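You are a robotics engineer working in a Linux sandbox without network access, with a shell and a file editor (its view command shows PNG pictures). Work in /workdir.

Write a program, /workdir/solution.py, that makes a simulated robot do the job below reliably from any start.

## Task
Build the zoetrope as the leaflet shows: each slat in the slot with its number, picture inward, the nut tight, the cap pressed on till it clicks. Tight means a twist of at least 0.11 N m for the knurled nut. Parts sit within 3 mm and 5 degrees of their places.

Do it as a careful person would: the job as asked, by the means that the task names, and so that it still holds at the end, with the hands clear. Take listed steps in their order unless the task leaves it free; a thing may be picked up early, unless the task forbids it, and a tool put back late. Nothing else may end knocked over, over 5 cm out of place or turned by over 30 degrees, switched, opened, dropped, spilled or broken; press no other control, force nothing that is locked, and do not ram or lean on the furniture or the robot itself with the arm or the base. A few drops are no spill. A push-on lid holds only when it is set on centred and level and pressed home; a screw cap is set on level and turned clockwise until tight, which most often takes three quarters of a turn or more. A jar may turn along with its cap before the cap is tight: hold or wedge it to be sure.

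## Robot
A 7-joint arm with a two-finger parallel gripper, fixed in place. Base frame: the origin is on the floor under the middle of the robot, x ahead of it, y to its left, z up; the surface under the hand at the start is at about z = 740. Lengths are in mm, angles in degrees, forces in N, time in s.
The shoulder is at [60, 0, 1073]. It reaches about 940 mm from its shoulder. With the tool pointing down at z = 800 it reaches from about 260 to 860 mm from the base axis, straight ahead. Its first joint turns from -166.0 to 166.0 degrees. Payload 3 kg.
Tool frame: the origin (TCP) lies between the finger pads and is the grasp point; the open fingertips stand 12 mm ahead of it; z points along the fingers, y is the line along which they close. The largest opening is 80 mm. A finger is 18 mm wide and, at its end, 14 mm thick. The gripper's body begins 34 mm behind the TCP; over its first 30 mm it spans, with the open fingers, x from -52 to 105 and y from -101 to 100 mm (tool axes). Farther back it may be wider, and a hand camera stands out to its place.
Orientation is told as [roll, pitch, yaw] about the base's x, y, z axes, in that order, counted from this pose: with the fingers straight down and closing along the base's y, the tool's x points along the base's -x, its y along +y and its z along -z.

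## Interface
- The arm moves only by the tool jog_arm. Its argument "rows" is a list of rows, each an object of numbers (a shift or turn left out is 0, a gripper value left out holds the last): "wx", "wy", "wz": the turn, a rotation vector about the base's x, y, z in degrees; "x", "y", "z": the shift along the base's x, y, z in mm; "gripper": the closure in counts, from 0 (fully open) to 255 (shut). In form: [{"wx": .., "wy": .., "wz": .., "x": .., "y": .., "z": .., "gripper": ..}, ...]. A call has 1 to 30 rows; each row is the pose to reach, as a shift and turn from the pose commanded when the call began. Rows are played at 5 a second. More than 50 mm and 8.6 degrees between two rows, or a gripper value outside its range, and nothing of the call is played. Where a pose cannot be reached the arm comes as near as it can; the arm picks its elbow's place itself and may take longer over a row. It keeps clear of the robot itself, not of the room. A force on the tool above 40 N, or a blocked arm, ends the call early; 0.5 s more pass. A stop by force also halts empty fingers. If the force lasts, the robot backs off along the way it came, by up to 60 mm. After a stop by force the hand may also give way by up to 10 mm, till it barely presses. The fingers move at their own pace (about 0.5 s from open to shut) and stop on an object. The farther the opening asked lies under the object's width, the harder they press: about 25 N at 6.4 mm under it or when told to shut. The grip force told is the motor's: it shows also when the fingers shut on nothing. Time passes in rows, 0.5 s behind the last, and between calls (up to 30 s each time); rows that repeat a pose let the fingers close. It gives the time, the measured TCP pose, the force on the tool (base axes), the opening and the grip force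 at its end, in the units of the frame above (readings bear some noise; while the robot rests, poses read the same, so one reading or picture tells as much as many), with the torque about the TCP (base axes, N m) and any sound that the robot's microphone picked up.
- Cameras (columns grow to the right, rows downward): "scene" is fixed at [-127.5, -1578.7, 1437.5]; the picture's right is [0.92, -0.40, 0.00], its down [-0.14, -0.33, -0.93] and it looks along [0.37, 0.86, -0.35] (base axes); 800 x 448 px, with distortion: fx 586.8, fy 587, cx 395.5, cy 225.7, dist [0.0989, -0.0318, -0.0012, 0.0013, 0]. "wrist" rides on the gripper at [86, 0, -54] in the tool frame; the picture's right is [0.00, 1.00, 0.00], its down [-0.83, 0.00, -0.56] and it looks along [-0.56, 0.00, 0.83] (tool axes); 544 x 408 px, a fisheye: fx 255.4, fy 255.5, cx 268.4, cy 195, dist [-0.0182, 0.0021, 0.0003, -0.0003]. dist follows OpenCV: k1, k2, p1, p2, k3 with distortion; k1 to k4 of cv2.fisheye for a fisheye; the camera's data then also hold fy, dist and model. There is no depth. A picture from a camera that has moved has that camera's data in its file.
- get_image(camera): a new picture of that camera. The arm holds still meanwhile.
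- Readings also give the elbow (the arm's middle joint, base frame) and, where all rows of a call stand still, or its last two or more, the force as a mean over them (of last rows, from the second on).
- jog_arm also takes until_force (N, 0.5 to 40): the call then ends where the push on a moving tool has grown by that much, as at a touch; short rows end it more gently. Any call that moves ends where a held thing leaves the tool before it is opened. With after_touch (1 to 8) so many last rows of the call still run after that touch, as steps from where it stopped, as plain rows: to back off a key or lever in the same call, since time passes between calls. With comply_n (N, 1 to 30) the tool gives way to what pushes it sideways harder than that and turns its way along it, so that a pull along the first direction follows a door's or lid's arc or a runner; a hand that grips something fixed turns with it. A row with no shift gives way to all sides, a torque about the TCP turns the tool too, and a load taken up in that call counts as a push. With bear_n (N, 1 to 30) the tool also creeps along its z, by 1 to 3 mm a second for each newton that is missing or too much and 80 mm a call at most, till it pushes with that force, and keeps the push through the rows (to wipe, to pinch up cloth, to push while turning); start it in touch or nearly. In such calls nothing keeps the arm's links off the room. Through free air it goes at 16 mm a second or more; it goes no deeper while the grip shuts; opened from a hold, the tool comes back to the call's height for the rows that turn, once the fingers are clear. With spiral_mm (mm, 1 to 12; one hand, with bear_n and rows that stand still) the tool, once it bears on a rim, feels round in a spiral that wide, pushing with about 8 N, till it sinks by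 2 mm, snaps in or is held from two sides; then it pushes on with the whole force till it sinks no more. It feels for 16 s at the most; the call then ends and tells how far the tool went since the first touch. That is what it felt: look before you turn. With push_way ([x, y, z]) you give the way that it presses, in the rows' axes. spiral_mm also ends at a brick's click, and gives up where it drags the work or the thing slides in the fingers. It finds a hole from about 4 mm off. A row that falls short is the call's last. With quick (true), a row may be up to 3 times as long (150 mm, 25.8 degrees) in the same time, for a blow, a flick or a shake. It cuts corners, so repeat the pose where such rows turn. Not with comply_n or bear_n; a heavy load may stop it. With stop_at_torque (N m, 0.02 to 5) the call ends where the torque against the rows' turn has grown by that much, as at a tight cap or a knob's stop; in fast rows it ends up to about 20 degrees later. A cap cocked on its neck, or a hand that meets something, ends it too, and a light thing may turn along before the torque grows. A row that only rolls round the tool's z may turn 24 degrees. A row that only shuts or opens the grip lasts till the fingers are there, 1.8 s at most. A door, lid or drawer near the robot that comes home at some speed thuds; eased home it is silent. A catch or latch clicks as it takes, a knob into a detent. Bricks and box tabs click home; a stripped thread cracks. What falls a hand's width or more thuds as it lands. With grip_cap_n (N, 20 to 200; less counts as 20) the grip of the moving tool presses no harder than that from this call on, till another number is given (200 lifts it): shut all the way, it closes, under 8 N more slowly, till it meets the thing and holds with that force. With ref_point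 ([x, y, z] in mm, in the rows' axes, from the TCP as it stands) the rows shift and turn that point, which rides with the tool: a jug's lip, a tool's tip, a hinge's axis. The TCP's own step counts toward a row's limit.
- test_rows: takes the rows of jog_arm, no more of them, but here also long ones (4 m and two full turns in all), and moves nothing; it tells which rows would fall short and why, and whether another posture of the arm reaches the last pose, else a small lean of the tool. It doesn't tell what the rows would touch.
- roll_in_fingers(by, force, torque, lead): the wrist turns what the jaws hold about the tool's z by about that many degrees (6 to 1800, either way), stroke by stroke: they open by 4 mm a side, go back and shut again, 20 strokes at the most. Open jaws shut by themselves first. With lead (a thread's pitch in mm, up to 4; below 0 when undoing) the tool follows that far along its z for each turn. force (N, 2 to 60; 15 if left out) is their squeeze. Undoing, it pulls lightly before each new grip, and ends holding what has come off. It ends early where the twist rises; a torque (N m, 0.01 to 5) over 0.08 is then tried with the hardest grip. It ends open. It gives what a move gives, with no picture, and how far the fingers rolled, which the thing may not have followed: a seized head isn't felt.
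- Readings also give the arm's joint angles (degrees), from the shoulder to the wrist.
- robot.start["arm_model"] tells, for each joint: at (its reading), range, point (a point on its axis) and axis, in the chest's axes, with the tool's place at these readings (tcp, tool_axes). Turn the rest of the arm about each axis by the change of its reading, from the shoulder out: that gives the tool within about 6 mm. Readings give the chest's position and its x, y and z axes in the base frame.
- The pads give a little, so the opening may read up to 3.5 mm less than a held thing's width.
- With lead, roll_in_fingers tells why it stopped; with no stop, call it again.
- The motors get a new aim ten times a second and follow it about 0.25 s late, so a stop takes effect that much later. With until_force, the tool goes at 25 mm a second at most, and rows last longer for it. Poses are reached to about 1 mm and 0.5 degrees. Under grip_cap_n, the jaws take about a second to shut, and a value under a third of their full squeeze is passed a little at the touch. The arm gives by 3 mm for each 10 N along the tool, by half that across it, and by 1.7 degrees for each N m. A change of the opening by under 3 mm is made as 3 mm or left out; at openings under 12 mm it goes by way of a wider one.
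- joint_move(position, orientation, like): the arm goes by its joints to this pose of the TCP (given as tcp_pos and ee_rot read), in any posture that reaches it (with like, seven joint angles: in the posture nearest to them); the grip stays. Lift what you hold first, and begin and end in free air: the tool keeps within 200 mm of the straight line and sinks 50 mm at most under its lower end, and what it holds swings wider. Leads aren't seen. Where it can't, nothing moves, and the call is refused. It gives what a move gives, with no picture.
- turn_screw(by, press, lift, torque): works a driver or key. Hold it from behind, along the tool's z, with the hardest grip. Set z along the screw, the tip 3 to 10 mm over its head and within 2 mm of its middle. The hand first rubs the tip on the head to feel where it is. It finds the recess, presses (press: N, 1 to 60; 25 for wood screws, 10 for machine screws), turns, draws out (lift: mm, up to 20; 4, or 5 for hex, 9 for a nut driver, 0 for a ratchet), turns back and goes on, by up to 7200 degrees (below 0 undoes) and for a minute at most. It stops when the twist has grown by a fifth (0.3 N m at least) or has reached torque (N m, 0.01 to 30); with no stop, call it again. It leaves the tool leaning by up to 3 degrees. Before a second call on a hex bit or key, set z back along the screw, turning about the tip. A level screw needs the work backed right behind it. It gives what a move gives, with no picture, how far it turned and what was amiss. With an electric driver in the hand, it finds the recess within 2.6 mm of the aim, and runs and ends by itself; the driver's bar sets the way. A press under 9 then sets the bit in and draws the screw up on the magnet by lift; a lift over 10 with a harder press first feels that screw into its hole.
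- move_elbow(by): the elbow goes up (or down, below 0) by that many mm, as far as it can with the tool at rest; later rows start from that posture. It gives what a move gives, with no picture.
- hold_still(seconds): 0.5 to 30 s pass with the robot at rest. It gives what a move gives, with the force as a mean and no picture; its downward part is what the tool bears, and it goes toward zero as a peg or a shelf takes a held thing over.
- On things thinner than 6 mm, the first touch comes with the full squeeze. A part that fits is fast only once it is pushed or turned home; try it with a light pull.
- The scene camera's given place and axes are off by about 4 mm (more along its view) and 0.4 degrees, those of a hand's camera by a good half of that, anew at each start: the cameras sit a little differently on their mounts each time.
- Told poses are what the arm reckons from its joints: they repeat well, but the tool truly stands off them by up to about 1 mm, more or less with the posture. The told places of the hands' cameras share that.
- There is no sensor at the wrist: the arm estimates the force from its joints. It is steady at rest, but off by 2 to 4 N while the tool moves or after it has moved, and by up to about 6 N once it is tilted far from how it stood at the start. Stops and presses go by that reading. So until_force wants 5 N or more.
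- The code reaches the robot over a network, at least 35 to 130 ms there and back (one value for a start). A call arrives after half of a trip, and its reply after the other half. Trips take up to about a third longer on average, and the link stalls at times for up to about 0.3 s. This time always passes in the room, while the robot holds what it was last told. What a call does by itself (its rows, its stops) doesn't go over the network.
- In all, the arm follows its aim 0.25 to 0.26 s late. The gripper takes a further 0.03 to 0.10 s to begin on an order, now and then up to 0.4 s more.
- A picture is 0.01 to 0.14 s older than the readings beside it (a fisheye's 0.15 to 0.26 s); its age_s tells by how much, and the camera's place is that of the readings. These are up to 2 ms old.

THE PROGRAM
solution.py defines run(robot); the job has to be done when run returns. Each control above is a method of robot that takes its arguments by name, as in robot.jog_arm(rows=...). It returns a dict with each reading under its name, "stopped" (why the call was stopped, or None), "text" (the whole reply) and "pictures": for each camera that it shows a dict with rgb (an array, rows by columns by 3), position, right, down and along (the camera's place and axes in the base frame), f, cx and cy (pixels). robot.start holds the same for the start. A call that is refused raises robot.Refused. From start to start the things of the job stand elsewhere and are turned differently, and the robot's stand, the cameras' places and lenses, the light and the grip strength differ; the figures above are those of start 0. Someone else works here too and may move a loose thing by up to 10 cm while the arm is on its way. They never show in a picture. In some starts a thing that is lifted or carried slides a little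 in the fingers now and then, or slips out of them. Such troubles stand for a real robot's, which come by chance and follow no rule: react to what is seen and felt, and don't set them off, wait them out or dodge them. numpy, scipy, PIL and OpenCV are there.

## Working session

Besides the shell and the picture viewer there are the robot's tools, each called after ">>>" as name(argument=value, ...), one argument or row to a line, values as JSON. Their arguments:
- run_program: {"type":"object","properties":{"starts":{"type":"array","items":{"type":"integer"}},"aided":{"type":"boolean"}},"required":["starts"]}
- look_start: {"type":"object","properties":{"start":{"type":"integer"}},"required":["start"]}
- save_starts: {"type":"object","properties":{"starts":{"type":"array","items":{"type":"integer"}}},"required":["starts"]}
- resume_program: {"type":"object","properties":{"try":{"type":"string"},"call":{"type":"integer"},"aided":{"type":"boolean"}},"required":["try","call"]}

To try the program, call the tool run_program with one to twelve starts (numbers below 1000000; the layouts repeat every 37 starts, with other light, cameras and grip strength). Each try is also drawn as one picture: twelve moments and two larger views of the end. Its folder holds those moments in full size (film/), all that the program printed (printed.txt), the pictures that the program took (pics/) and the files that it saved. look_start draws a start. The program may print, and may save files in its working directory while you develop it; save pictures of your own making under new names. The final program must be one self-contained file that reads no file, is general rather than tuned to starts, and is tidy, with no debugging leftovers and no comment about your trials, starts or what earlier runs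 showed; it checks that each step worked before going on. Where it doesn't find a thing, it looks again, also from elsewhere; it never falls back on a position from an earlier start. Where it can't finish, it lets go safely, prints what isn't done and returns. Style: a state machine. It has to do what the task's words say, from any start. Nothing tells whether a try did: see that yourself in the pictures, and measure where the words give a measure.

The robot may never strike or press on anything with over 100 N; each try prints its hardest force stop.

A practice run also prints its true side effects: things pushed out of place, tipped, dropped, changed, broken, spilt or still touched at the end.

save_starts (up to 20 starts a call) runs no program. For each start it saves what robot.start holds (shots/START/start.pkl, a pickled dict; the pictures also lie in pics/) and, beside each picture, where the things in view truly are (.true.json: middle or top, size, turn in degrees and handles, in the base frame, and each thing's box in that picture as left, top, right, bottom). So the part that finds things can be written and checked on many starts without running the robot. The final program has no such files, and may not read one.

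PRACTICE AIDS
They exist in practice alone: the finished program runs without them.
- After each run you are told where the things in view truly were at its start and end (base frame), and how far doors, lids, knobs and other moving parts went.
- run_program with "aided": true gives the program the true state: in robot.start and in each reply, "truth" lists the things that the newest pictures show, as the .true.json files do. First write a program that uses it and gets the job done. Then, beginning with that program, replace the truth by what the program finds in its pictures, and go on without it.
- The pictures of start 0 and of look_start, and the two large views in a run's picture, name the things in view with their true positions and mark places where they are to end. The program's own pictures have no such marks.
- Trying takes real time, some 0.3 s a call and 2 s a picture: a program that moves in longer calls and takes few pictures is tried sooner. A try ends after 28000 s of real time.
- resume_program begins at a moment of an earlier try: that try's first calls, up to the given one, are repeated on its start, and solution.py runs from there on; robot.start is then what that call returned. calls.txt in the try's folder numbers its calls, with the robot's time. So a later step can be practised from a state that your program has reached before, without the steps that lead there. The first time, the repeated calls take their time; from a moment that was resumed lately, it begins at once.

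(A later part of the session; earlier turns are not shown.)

```bash
cd /workdir; cat src/75_pilot.py src/78_scout.py
```

```text
# ---------------------------------------------------------------- moving clear of things

class Pilot:
    """Chooses poses that the arm reaches with room to spare, and takes it there over the top of things.

    Its load is the thing in the hand with the grip on it, told in that thing's frame.
    """

    def __init__(self, arm, bench):
        self.arm, self.chain, self.bench = arm, arm.chain, bench
        self.load = None

    def room(self, grip, solids):
        """The hand's least distance from the bench and these points; the fingers may come nearer."""
        local = grip.local(solids[np.abs(solids - grip.place).max(1) < 220])
        local[:, 1] = abs(local[:, 1])
        return min(box_distance(local, HAND), 3 * box_distance(local, grip.fingers),
                   grip.place[2] - box_depth(HAND, grip.axes) - self.bench.table)

    def link_room(self, joints, solids):
        """The least distance of the wrist and the forearm from these points."""
        tool, points, pivots = self.chain.forward(joints)
        wrist = points[5]
        near = solids[solids[:, 2] > min(wrist[2], tool.place[2] + 100) - 100]
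        return min(cylinder_distance(near, tool.place, tool.axes[:, 2], -290, -105, 45),
                   cylinder_distance(near, wrist, pivots[5], -50, 135, 52),
                   cylinder_distance(near, wrist + 80 * pivots[5], pivots[4], -180, 0, 50),
                   cylinder_distance(near, wrist, pivots[4], -400, -100, 60),
                   wrist[2] - 70 - self.bench.table)

    def reaches(self, poses, solids=np.zeros((1, 3))):
        for pose in poses:
            joints = self.chain.solve(pose)
            if joints is None or self.link_room(joints, solids) < 5:
                return False
        return True

    def choose(self, grips, without=(), rises=(0,), least=4, accept=lambda grip: True):
        """The least disliked grip that has room and is in reach at all these rises; None if there is none."""
        solids, best = self.bench.solids(without), None
        for grip in sorted(grips, key=lambda grip: grip.cost):
            if best and grip.cost >= best.cost:
                break
            way = [grip.backed(rise) for rise in rises]
            if not all(map(self.chain.spans, way)):
                continue
            room = min(self.room(pose, solids) for pose in (*way, way[0].backed(45), way[0].backed(90)))
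            grip = grip.dearer(max(25 - room, 0) ** 2 / 8)
            if room > least and (not best or grip.cost < best.cost) and self.reaches(way, solids) and accept(grip):
                best = grip
        return best

    def within_reach(self, pose):
        """The nearest pose at this height and azimuth that the arm reaches; None if there is none."""
        inward = heading(self.chain.azimuth(pose.place)) * np.sign(550 - apart(pose.place, self.chain.shoulder))
        poses = (pose.shifted(by * inward) for by in range(0, 200, 10))
        return next((pose for pose in poses if self.chain.solve(pose) is not None), None)

    def aloft(self, pose):
        """The nearest pose within reach that is above everything; None if there is none."""
        return self.within_reach(pose.raised(max(0.0, self.clear_height(pose) - pose.place[2])))

    def _climb(self, pose, height):
        """Poses from here up to a height, straight above it as far as the arm's reach allows."""
        way = [pose]
        for z in np.linspace(pose.place[2], height, int(np.ceil((height - pose.place[2]) / 30)) + 1)[1:]:
            way.append(self.within_reach(way[-1].raised(z - way[-1].place[2])))
            if way[-1] is None:
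                return None
        return way

    def clear_height(self, tool):
        """The TCP's height at which the fingers and the load pass over everything but the leaflet."""
        drop = 14.0
        if self.load:
            thing, grip = self.load
            drop = max(drop, tool.place[2] - grip.holding(tool).world(thing.points)[:, 2].min())
        return self.bench.tallest() + drop + 16

    def _swing_is_clear(self, start, end, solids):
        for joints in np.linspace(start, end, int(np.abs(end - start).max() / 4) + 2):
            tool = self.chain.forward(joints)[0]
            room = min(self.room(Grip(tool.place, tool.axes), solids), self.link_room(joints, solids))
            if self.load:
                thing, grip = self.load
                room = min(room, box_distance(grip.holding(tool).local(solids), thing.box))
            if room < 12:
                return False
        return True

    def _route(self, goal):
        """The way up, the joints to swing through and the way down."""
        arm, solids = self.arm, self.bench.solids()
        solids = solids[solids[:, 2] > self.bench.table + 60]
        lowest = max(self.clear_height(arm.aim), self.clear_height(goal), arm.aim.place[2], goal.place[2])
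        for height, via in product(np.arange(lowest, max(1100, lowest + 50), 40), (False, True)):
            up, down = self._climb(arm.aim, height), self._climb(goal, height)
            end = self.chain.solve(down[-1]) if up and down else None
            if end is None:
                continue
            start = self.chain.solve(up[-1], arm.joints)
            stops = [arm.joints if start is None else start, end]
            if via:
                middle = (stops[0] + end) / 2
                stops.insert(1, np.r_[middle[0], -15, 0, 130, 0, 60, middle[6]])
            if all(self._swing_is_clear(a, b, solids) for a, b in zip(stops, stops[1:])):
                return up, stops, down[::-1]
        raise Setback("there is no clear way to the next pose")

    def travel(self, goal):
        """Goes up, swings across and comes down to a grip; empty fingers take its opening on the way."""
        arm = self.arm
        up, stops, down = self._route(goal)
        arm.follow(up[1:])
        if not self.load and abs(arm.gap - goal.opening) > 3:
            arm.fingers(goal.opening, 1)
        legs = [joints for a, b in zip(stops, stops[1:])
                for joints in np.linspace(a, b, int(abs(b[0] - a[0]) / 60) + 2)[1:]]
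        for joints in legs[:-1]:
            arm.swing_to(self.chain.forward(joints)[0], joints)
        arm.swing_to(down[0], legs[-1])
        arm.follow(down[1:])


# ---------------------------------------------------------------- looking for things

# Turn from the azimuth, height above the bench, lean, and shift outward and to the left.
CALIBRATION_POSES = [(-90, 250, 0, 0, 0), (-90, 165, 0, 30, -30), (0, 165, 0, 0, 50), (0, 190, 25, 75, -40),
                     (90, 165, 0, -30, -30), (90, 250, 0, 0, 60), (180, 165, 0, 0, 0), (90, 190, 22, 0, 60)]


class Scout:
    """Takes pictures, and enters what they show in the bench's model."""

    def __init__(self, arm, bench, pilot):
        self.arm, self.bench, self.pilot = arm, bench, pilot
        self.just_found = None

    def look_from(self, poses):
        """Views from these poses or from as near as the arm gets; those that it cannot get to are left out."""
        views = []
        for pose in filter(None, map(self.pilot.aloft, poses)):
            with suppress(Setback):
                self.pilot.travel(Grip(pose.place, pose.axes))
                views.append(self.arm.look())
        if not views:
            raise Setback("there is no place to look from")
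        return views

    def look_over(self, place, height, spins=(-90, 0, 90, 180), aside=70):
        """Views of a place from above and a little aside, with the hand turned in several ways."""
        yaws = self.arm.chain.azimuth(place) + np.array(spins)
        over = at(place, self.bench.table + height)
        return self.look_from(Pose(over - aside * heading(yaw), tool_axes(yaw)) for yaw in yaws)

    def sweep(self, reach, azimuths, lean):
        azimuths = np.unique(np.clip(azimuths, -105, 105))
        if abs(azimuths[-1] - self.arm.joints[0]) < abs(azimuths[0] - self.arm.joints[0]):
            azimuths = azimuths[::-1]
        return self.look_from(Pose(self.arm.chain.polar(reach, azimuth, self.bench.table + 320),
                                   tool_axes(azimuth, lean)) for azimuth in azimuths)

    def sweep_near(self, shift=0.0):
        return self.sweep(400, np.arange(-105, 106, 35) + shift, 0)

    def sweep_far(self, shift=0.0):
        return self.sweep(660, self.arm.chain.azimuth(self.bench.place(FOOT)) + np.arange(-66, 67, 22) + shift, 20)

    def plan(self, views, centre, height, half, step):
        return Plan(views, at(centre, self.bench.table + height), half, step, self.bench.wood)

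    def calibrate_on_disk(self):
        bench, disk = self.bench, self.bench.place(DISK)
        frame = upright(disk, self.arm.chain.azimuth(disk))
        views = self.look_from(frame.carry(Pose(np.array([out, left, height]), tool_axes(spin, lean)))
                               for spin, height, lean, out, left in CALIBRATION_POSES)
        errors, table, left_over = calibrate([view.shot for view in views], disk, bench.table)
        if left_over > 0.5:
            raise Setback("the pictures of the disk do not agree")
        self.arm.errors, bench.table = errors, table
        return [View(view.shot, errors) for view in views]

    def survey(self, shift):
        """Looks over the whole bench, sets the camera right, and finds the kit."""
        arm, bench = self.arm, self.bench
        views = self.sweep_near(shift)
        spots = spot_disk(self.plan(views, arm.chain.shoulder, Disk.FLOOR, 850, 4))
        if not spots:
            raise Setback("the disk does not show")
        bench.enter(DISK, upright(at(spots[0], bench.table)))
        bench.wood = wood_tone(views, bench.pose(DISK))
        near = self.calibrate_on_disk()
        views = [View(view.shot, arm.errors) for view in views]
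        if not (self.find_disk(near, spots[0], 30) and self.find_foot(views, arm.chain.shoulder, 850)):
            raise Setback("the disk or the foot does not show")
        self.chart(views + self.sweep_far(shift / 2))

    def chart(self, views):
        bench, foot = self.bench, self.bench.place(FOOT)
        if not (self.find_foot(views, foot, 110) and self.find_hoop(views, foot, 700)):
            raise Setback("the foot or the hoop does not show")
        facing = bearing_of(bench.place(HOOP) - bench.place(DISK)) + 90
        facing += 180 * (heading(facing) @ (self.arm.chain.shoulder - foot) < 0)
        leaflets = spot_leaflet(self.plan(views, foot, 0, 800, 4), facing)
        if not leaflets or not self.find_racks(views, facing):
            raise Setback("the leaflet or a rack does not show")
        bench.enter(LEAFLET, leaflets[0])
        low, high = (self.plan(views, foot, height, 750, 3) for height in (10, 30))
        for part in (COLUMN, BEARING, COLLAR, NUT, CAP):
            self.pick_out(part, views, high if part is COLUMN else low, 0.25)
        bench.mark_extent()

    def accept(self, thing, fits, least, points=12):
        """Enters the best of some fits, if enough of its outline lies on edges."""
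        best = max(fits, key=lambda fit: fit.share(points), default=None)
        if best is None or best.share(points) < least:
            return False
        self.bench.enter(thing, upright(best.pose.place, best.pose.facing))
        return True

    def fit_disk(self, views, centre, half, spread):
        """The first fit of the disk near a place whose lines and hues agree with the views; None if there is none."""
        bench, filled = self.bench, self.bench.filled(DISK)
        floor = at(centre, (bench.home(DISK).place[2] if DISK in bench.done else bench.table) + Disk.FLOOR)
        for spot in [floor] + spot_disk(Plan(views, floor, half + 80, 2.0)):
            for facing in (bench.pose(DISK).facing, slot_one(views, spot)):
                fit = fit_outline(views, partial(DISK.outline, filled=filled), upright(spot - Disk.FLOOR * UP, facing),
                                  spread, 7, lines=True)
                if fit.share(30) > 0.6 and sectors_agree(views, fit.pose, filled):
                    return fit
        return None

    def find_disk(self, views, centre, half):
        return self.accept(DISK, filter(None, [self.fit_disk(views, centre, half, TURNING)]), 0)

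    def fit_standing(self, thing, views, guesses, reach):
        return [fit_outline(views, thing.outline, upright(at(guess, self.bench.table)), SLIDING, reach)
                for guess in guesses]

    def find_foot(self, views, centre, half):
        guesses = spot_round(self.plan(views, centre, Foot.EDGE, half + Foot.RADIUS, 3), "green", 0, Foot.RADIUS, 0.4)
        return self.accept(FOOT, self.fit_standing(FOOT, views, guesses, 7), 0.4, 30)

    def find_hoop(self, views, centre, half):
        plan = self.plan(views, centre, Hoop.HEIGHT, half + Hoop.SKIRT, 3)
        guesses = spot_round(plan, "red", Hoop.INNER, Hoop.SKIRT + 8, 0.3)
        return self.accept(HOOP, self.fit_standing(HOOP, views, guesses, 7), 0.3, 40)

    def fit_racks(self, views, centre, half, facing, filled):
        plan = self.plan(views, centre, Rack.FLOOR + Slat.HEIGHT - 5, half + 220, 3)
        return [fit_outline(views, posed(Slat.head, *filled), guess.raised(self.bench.table - guess.place[2]),
                            TURNING / 1.5, 5) for guess in spot_racks(plan, facing, filled)]

    def find_racks(self, views, facing):
        """Finds both full racks, and numbers their slats by the hues of the balls."""
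        bench = self.bench
        fits = sorted(self.fit_racks(views, bench.place(FOOT), 380, facing, Rack.slots), key=Fit.share)[-2:]
        colours = np.array([ball_colour(views, fit.pose.carry(slot)) for fit in fits for slot in Rack.slots])
        errors = hue_error(colours[:, None], Slat.HUES)
        slots, numbers = linear_sum_assignment(errors ** 2)
        if len(fits) < 2 or errors[slots, numbers].max() > 25:
            return False
        for rack, fit in zip(RACKS, fits):
            self.accept(rack, [fit], 0)
        for (rack, slot), index in zip(product(RACKS, Rack.slots), numbers):
            bench.put(SLATS[index], rack, slot)
        return True

    def pick_out(self, part, views, plan, least):
        """Finds a small part that stands on the bench, by its tint and then by its outline."""
        bench = self.bench
        depth, side, _ = np.moveaxis(bench.pose(LEAFLET).local(plan.grid), -1, 0)
        masked = (depth < 0) & (abs(side) < Leaflet.WIDTH / 2)
        masked |= plan.within(bench.place(DISK), Disk.RADIUS * (DISK not in bench.done))
        masked |= plan.within(bench.place(HOOP), Hoop.SKIRT + 4) & ~plan.within(bench.place(HOOP), Hoop.INNER - 4)
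        for other in STACK:
            if other is not part and bench.knows(other):
                masked |= plan.within(bench.place(other), other.radius)
        guesses = spot_round(plan, part.tint, part.hole, part.radius, 0.2, masked)
        return self.accept(part, self.fit_standing(part, views, guesses, 5), least)

    def find(self, thing, views, centre, half):
        """Finds a thing that stands by itself, within this distance of a place."""
        if thing in RACKS:
            fits = self.fit_racks(views, centre, half, self.bench.pose(thing).facing, self.bench.filled(thing))
            return self.accept(thing, [fit for fit in fits if self.holds_its_slats(thing, views, fit.pose)], 0.4)
        finder = {DISK: self.find_disk, FOOT: self.find_foot, HOOP: self.find_hoop}.get(thing)
        if finder:
            return finder(views, centre, half)
        far = half > 60
        plan = self.plan(views, centre, thing.height - 4, half + 2 * thing.radius, 3 if far else 1.5)
        return self.pick_out(thing, views, plan, 0.35 if far else 0.5)

    def holds_its_slats(self, rack, views, pose):
        return np.median([hue_error(ball_colour(views, pose.carry(slot)), slat.hue)
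                          for slat, slot in zip(self.bench.slats_in(rack), self.bench.filled(rack))]) < 25

    def check(self, thing, view, half=30):
        """Measures a thing anew from close by; one that a search has just found may fail to show in one view."""
        if not self.find(thing, [view], self.bench.place(thing), half) and thing is not self.just_found:
            raise Lost(thing)

    def check_spindle(self, view):
        self.check(DISK if DISK in self.bench.done else FOOT, view, 20)

    def check_drum(self, view):
        """Sees by the heads of its slats that the full drum stands where it stood."""
        drum = self.bench.pose(DISK)
        fit = fit_outline([view], posed(Slat.head, *DISK.slots), drum, TURNING, 5)
        if (fit.share(30) < 0.3 or apart(fit.pose.place, drum.place) > 6) and DISK is not self.just_found:
            raise Lost(DISK)

    def face_slat(self, slat, grip):
        """A view of the front of a slat in its rack, with the hand turned much as for this grip."""
        pose, solids = self.bench.pose(slat), self.bench.solids((slat, self.bench.holder(slat)))
        ball, stands = pose.world(Slat.HEIGHT / 2 * UP), []
        for yaw, front, rise in product((60, 90, 120, -60, -90, -120), (90, 60), (135, 165, 195, 225)):
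            stand = pose.carry(Grip(np.array([front, 0, rise]), tool_axes(yaw), grip.opening))
            sight = stand.world(CAMERA) - ball
            hidden = cylinder_distance(solids, ball, unit(sight), 30, np.linalg.norm(sight), 0) < 12
            if unit(sight) @ pose.axes[:, 0] > 0.3:
                turned = angle_between(stand.axes, grip.axes)
                stands.append(stand.dearer(rise / 10 - front / 6 + turned / 10 + 99 * hidden))
        stand = self.pilot.choose(stands)
        if stand is None:
            raise Setback(f"there is no place from which to look at {slat.name}")
        self.pilot.travel(stand)
        return self.arm.look()

    def check_slat(self, slat, view):
        """Measures a slat in its rack anew, and tells its pose."""
        bench = self.bench
        rack, slot = bench.stands[slat]
        row = fit_outline([view], posed(Slat.head, *bench.filled(rack)), bench.pose(rack),
                          TURNING * [0.5, 0.5, 1, 1, 1, 0.15], 7)
        own = fit_outline([view], Slat.head, row.pose.carry(slot), np.array([0.5, 0.5, 0.01, 0.01, 2, 0.3]), 4)
        if own.share() > 0.5 and hue_error(ball_colour([view], own.pose), slat.hue) < 25:
            self.accept(rack, [row], 0)
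            return upright(own.pose.place, own.pose.facing)
        if slat is self.just_found:
            return bench.pose(slat)
        raise Lost(slat)

    def is_home(self, part, views):
        """Whether a part shows at its place on the spindle."""
        home = self.bench.home(part)
        if part is DISK:
            facing = slot_one(views, home.world(Disk.FLOOR * UP))
            fit = fit_outline(views, DISK.outline, home.spun(facing), TURNING, 5, lines=True)
        else:
            fit = fit_outline(views, part.outline, home, SLIDING / 4, 3)
        return fit.share() > 0.5 and apart(fit.pose.place, home.place) < 2.5

    def measure_held(self, spin):
        """Corrects the grip by how the thing shows over bare bench, as it may have slid or swung between the pads."""
        thing, grip = self.pilot.load
        view, = self.look_over(self.bench.free_spots[self.bench.clearances().argmax()], 0, (spin,))
        tool, outline = view.shot.tool, posed(thing.outline, grip.holding(upright(0 * UP)))
        fit = fit_outline([view], outline, tool, BETWEEN_PADS, 16)
        if fit.share() > 0.5:
            self.pilot.load = thing, grip.holding(fit.pose).relate(replace(grip, place=tool.place, axes=tool.axes))

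    def search(self, thing, lost_at):
        """Looks for a thing near where it was lost, then from higher up, and then all over the bench."""
        bench, views = self.bench, []
        centre = bench.place(thing if thing in bench.stands else FOOT) if lost_at is None else lost_at
        self.just_found = thing
        for look, half in ((partial(self.look_over, centre, 230), 170), (partial(self.look_over, centre, 330), 380),
                           (self.sweep_near, 700), (self.sweep_far, 900)):
            views += look()
            if self.find_standing(thing, views, centre, half) or self.find_fallen(thing, views, centre, half):
                return
        raise GiveUp(f"the {thing.name} is not to be found")

    def find_standing(self, thing, views, centre, half):
        """Finds a thing at its place on the spindle or upright on the bench; for a slat, looks where its rack is."""
        bench = self.bench
        if thing is bench.next and thing in STACK and thing.slides and self.is_home(thing, views):
            bench.mount(thing)
            return True
        if thing not in SLATS:
            return self.find(thing, views, centre, half)
        if bench.knows(thing) and bench.holder(thing):
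            self.find(bench.holder(thing), views, bench.place(bench.holder(thing)), 110)
        return False

    def find_fallen(self, thing, views, centre, half):
        """Finds a thing that lies in any way; a likely pose is looked at again from all round."""
        bench = self.bench
        if thing not in ORDER or (thing is DISK and DISK in bench.done):
            return False
        if thing is DISK:
            fit = self.fit_disk(views, centre, half, 3 * FREE)
            if fit:
                bench.enter_fallen(DISK, fit.pose)
            return bool(fit)
        hunt = Hunt(thing, views, bench)
        guesses = [bench.home(thing), *([bench.pose(thing)] if thing in bench.stands else [])]
        for trust, pose in hunt.best(guesses, hunt.seeds(centre, half, self.arm.chain.shoulder))[:2]:
            if trust > 0.2:
                middle = pose.world(thing.middle)
                near = self.look_over(middle, middle[2] - bench.table + 150, (-110, -40, 30, 100, 170))
                trust, pose = Hunt(thing, near, bench).best([pose], [middle] * 3)[0]
            if trust > 0.5:
                bench.enter_fallen(thing, pose)
                return True
        return False
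```

```bash
cd /workdir; cat src/80_plan.py src/85_hand.py
```

```text
# ---------------------------------------------------------------- thinking ahead

YAWS = np.arange(0, 360, 15.0)


def from_above(grip):
    return grip.axes[2, 2] < -0.52 and abs(grip.axes[2, 1]) < 0.48


class Planner:
    """Works out where to take hold and where to put things, on the bench as it is or as it will be."""

    def __init__(self, arm, bench):
        self.arm, self.bench, self.pilot = arm, bench, Pilot(arm, bench)

    def on(self, bench):
        return Planner(self.arm, bench)

    def best(self, grips, without, rises, **demands):
        """The best of some grips, with a small liking for those that turn the hand least."""
        grips = [grip.dearer(angle_between(self.arm.aim.axes, grip.axes) / 60) for grip in grips if from_above(grip)]
        return self.pilot.choose(grips, without, rises, **demands)

    def grip(self, thing, grips=None, **demands):
        """The best grip on a thing where it is."""
        pose = self.bench.pose(thing)
        ground = max(self.bench.table, pose.world(thing.points)[:, 2].min())
        grips = [pose.carry(grip).over(ground) for grip in (thing.grips if grips is None else grips)]
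        return self.best(grips, (thing,), (0, thing.rise), **demands)

    def true_grip(self, thing, **demands):
        return self.grip(thing, [grip for grip in thing.grips if grip.true], **demands)

    def is_handy(self, thing):
        """Whether there will be a good grip on a thing when its turn has come."""
        return self.on(self.bench.before(thing)).true_grip(thing, least=7) is not None

    def fits_home(self, slat, grip):
        """Whether a slat that is held with this grip can go into its slot as the drum stands."""
        return self.pilot.choose([self.bench.home(slat).carry(grip)], (slat,), (0, 25)) is not None

    def suited_grip(self, slat, grips, suits):
        """The best of some grips on a slat that passes a test, to which it is told in the slat's frame."""
        pose = self.bench.pose(slat)
        return self.grip(slat, grips, accept=lambda grip: suits(slat, pose.relate(grip)))

    def direct_grip(self, slat):
        return self.suited_grip(slat, (grip for grip in slat.grips if grip.true), self.fits_home)

    def passing_grip(self, slat):
        """A grip with which a slat can be stood in some slot, or else be laid down in another way."""
        return self.suited_grip(slat, filter(from_above, slat.grips), self.free_slot) or self.grip(slat)

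    def easy_slats(self, facings):
        """For each facing of the drum, how many of the next slats could go in without turning it."""
        bench, counts = self.bench, np.zeros(len(facings), int)
        for count, slat in enumerate(slat for slat in SLATS if slat not in bench.done and bench.knows(slat)):
            sides = ([grip for grip in slat.grips if grip.true and side * grip.axes[0, 1] > 0] for side in (1, -1))
            grips = [bench.pose(slat).relate(grip) for grip in map(partial(self.grip, slat), sides) if grip]
            for i in np.flatnonzero(counts == count):
                slots = [upright(bench.home(DISK).place, facings[i] + by).carry(HOMES[slat][1]) for by in (-5, 5)]
                counts[i] += any(self.pilot.reaches(slot.carry(grip) for slot in slots)
                                 for grip in grips or slat.straight)
        return counts

    def over_spindle(self, part, grip):
        """The tool's pose that holds a part over the spindle's tip; the disk is turned to suit its slats."""
        tip = self.bench.pose(FOOT).world((Foot.SPINDLE + 14) * UP)
        grips = [replace(upright(tip, yaw).carry(grip), cost=0) for yaw in YAWS]
        if part is DISK:
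            costs = 8 * (12 - self.easy_slats(YAWS))
        else:
            costs = [abs(wrap(grip.facing - self.arm.chain.azimuth(tip) - 225)) / 10 for grip in grips]
        return self.best(map(Grip.dearer, grips, costs), (FOOT, *STACK), (0, -65 if part.slides else -20))

    def free_spot(self, thing, grip):
        """The tool's pose that puts a thing on the bench where there will be a good grip on it.

        It is held as it rests, or tipped so little that it falls that way.
        """
        bench, tips = self.bench, (0, 12, -12, 24, -24)
        ways = [(turn(rest) @ turn(tip * grip.axes[:, 1]), 9 * order + 2 * abs(tip))
                for (order, rest), tip in product(enumerate(thing.rests), tips)]
        space = bench.clearances() - np.abs(thing.points - thing.middle).max()
        costs = np.linalg.norm(bench.free_spots - self.arm.aim.place, axis=1) + 20 * np.clip(60 - space, 0, None)

        def is_roomy(spot):
            return self.on(bench.before(thing).imagined(thing, upright(spot))).grip(thing, thing.straight, least=14)

        def leaves_handy(down):
            later = self.on(bench.imagined(thing, grip.holding(down)))
            return thing not in SLATS or later.grip(thing, filter(from_above, thing.grips), least=7)

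        spots = [bench.free_spots[i] for i in np.argsort(costs) if space[i] > 15][::3]
        for spot in islice(filter(is_roomy, spots), 12):
            downs = (replace(thing.lying(spot, turn(yaw * UP) @ axes).carry(grip), cost=cost)
                     for (axes, cost), yaw in product(ways, YAWS))
            down = self.best(downs, (), (0, 45), least=2, accept=leaves_handy)
            if down:
                return down
        return None

    def free_slot(self, slat, grip):
        """The holder and the slot for a slat held with this grip: its own, or one that it can be taken from again."""
        bench = self.bench
        if self.fits_home(slat, grip):
            return HOMES[slat]
        for holder in (DISK, *RACKS):
            for slot in bench.free_slots(holder):
                pose = bench.pose(holder).carry(slot)
                if (self.pilot.choose([pose.carry(grip)], (slat,), (0, 40), least=7)
                        and self.on(bench.imagined(slat, pose)).grip(slat, slat.straight, least=7)):
                    return holder, slot
        return None

    def drum_turn(self, turns):
        """The first of these turns that can be made by a slat in the drum, with that slat and its grip."""
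        drum = self.bench.pose(DISK)
        for by, slat in product(turns, self.bench.slats_in(DISK)[::-1]):
            arc = [drum.spun(angle) for angle in np.linspace(0, by, int(abs(by) / 10) + 2)]
            grip = self.grip(slat, slat.straight,
                             accept=lambda grip: self.pilot.reaches(pose.carry(drum.relate(grip)) for pose in arc))
            if grip:
                return by, slat, grip
        return None

    def rack_shift(self, thing, dragged):
        """A short drag of a rack that makes a thing handy, with the slat and the grip to drag it by."""
        bench = self.bench
        racks = [rack for rack in RACKS if apart(bench.place(rack), bench.place(thing)) < 290]
        for length, rack, direction in product((16, 30, 42), racks, range(0, 360, 30)):
            by, slats = length * heading(direction) - dragged[rack], bench.slats_in(rack)
            after = self.on(bench.imagined(rack, bench.pose(rack).shifted(by)))
            if not (self.has_way(rack, by) and all(map(after.is_handy, (thing, *slats)))):
                continue
            for slat in sorted(slats, key=lambda slat: apart(bench.place(slat), bench.place(rack))):
                grip = self.grip(slat, slat.straight, least=7,
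                                 accept=lambda grip: after.pilot.choose([grip.shifted(by)], (slat,), (0, 45)))
                if grip:
                    return by, slat, grip
        return None

    def has_way(self, rack, by):
        """Whether a rack with its slats can slide so far without meeting anything, now or later."""
        bench, load = self.bench, (rack, *self.bench.slats_in(rack))
        others = cKDTree(np.r_[bench.solids(load), bench.before(HOOP).solids(load)])
        points = np.concatenate([bench.pose(thing).world(thing.points) for thing in load])
        gaps = [others.query(points + share * by)[0].min() for share in (0, 0.33, 0.67, 1)]
        return min(gaps) > min(gaps[0] - 1, 16)


# ---------------------------------------------------------------- holding and letting go

# Where to try again, along the thing's x and y, when it lands on a rim. The second try is sure to land on it.
HOLE_SEARCH = [(0, 0), (4.5, 0), (1.3, 0), (-1.3, 0), (0, 1.3), (0, -1.3), (2.6, 0), (-2.6, 0)]
SLOT_SEARCH = [(0, 0), (-4.5, 0), (0, 1.8), (0, -1.8), (1.5, 0), (-1.5, 0)]
# The same for a part that is on the spindle's thin tip already and lands on the shoulder below.
SHOULDER_SEARCH = [(0, 0), (0.8, 0), (-0.8, 0), (0, 0.8), (0, -0.8), (1.1, 1.1), (-1.1, -1.1), (1.1, -1.1), (-1.1, 1.1)]


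class Hand:
    """Takes hold of things, feels them into their holes, and lets them go."""

    def __init__(self, arm, bench, pilot):
        self.arm, self.bench, self.pilot = arm, bench, pilot

    @property
    def thing(self):
        return self.pilot.load and self.pilot.load[0]

    @property
    def grip(self):
        return self.pilot.load[1]

    @property
    def pose(self):
        """The pose that is commanded for the thing in the hand."""
        return self.grip.holding(self.arm.aim)

    def holds(self):
        return bool(self.pilot.load) and self.arm.gap > self.grip.width - max(2.5, self.grip.width / 6)

    def check_hold(self):
        if not self.holds():
            raise Setback("the fingers hold nothing")

    def reach_for(self, grip):
        """Goes down to a grip from above it, feeling for anything in the way; the last few mm may be given up."""
        arm = self.arm
        arm.line(grip.backed(max(20, arm.aim.place[2] - grip.place[2])), grip.opening)
        if arm.feel(grip, 12, step=5):
            short = arm.tool.place[2] - grip.place[2]
            if short > 4:
                raise Setback("the fingers met something on their way down")
            grip = grip.backed(max(0, short) + 1)
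        arm.line(grip, rest=1)

    def close_on(self, grip):
        self.reach_for(grip)
        self.arm.fingers(0)
        if not -max(2.5, grip.width / 6) < self.arm.gap - grip.width < 2.5:
            raise Setback(f"the fingers shut to {self.arm.gap:.1f} mm instead of {grip.width:.1f} mm")

    def take(self, thing, pose, grip):
        self.close_on(grip)
        miss = grip.local(self.arm.tool.place) * [1, 0, 1]
        self.pilot.load = thing, pose.relate(replace(grip, place=grip.world(miss)))
        self.bench.away.add(thing)

    def draw_out(self):
        self.arm.line(self.arm.aim.backed(24), step=8)
        self.check_hold()

    def bring(self, pose, **pace):
        """Moves what is held straight to a pose."""
        self.arm.line(pose.carry(self.grip), **pace)

    def sink(self, mouth, depth, force):
        """Lowers what is held through a pose; tells how far below that it gets, up to a depth."""
        self.bring(mouth.raised(self.pose.place[2] - mouth.place[2]), step=3, swing=2, rest=2)
        met = self.arm.feel(mouth.raised(-depth).carry(self.grip), force)
        self.check_hold()
        return mouth.place[2] - self.grip.holding(self.arm.tool).place[2] if met else depth

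    def feel_in(self, mouth, depth, enough, force, shifts):
        """Lowers what is held into a slot or onto the spindle; tells how deep it went.

        Where it lands on the rim, it tries a little to the sides. A thing that has slid down in the fingers lands
        early each time, so a try also counts as in where it sinks by enough more than another one.
        """
        sinks = {mouth.raised(0): 0.0}
        for over in (mouth.shifted(mouth.axes @ [*shift, 0]) for shift in shifts):
            sinks[over] = self.sink(over, depth, force)
            if sinks[over] > min(sinks.values()) + enough:
                return sinks[over]
            self.arm.lift(15, step=5)
            best = max(list(sinks)[1:], key=sinks.get)
            if sinks[best] > sinks[over] + enough:
                return self.sink(best, depth, force)
        raise Setback(f"the {self.thing.name} does not go in")

    @contextmanager
    def never_lifting(self):
        """While what is held may be fast on the spindle, a setback means letting go of it."""
        load, self.pilot.load = self.pilot.load, None
        yield
        self.pilot.load = load

    def twists(self, step, steps):
        """Turns the shut fingers step by step, and tells each time how hard that is resisted."""
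        arm = self.arm
        arm.settle()
        slack = arm.moment[2]
        for _ in range(steps):
            arm.line(arm.aim.spun(step), rest=2)
            arm.settle()
            yield arm.moment[2] - slack

    def release(self, opening, rise, rows=3, step=8.0):
        self.arm.fingers(opening, rows)
        self.pilot.load = None
        self.arm.line(self.arm.aim.backed(rise), step=step)

    def release_slat(self):
        """Opens just enough to let go, so that the fingers keep the slat upright while it settles."""
        self.release(self.grip.width + 3.5, 24, rows=8, step=6)
```

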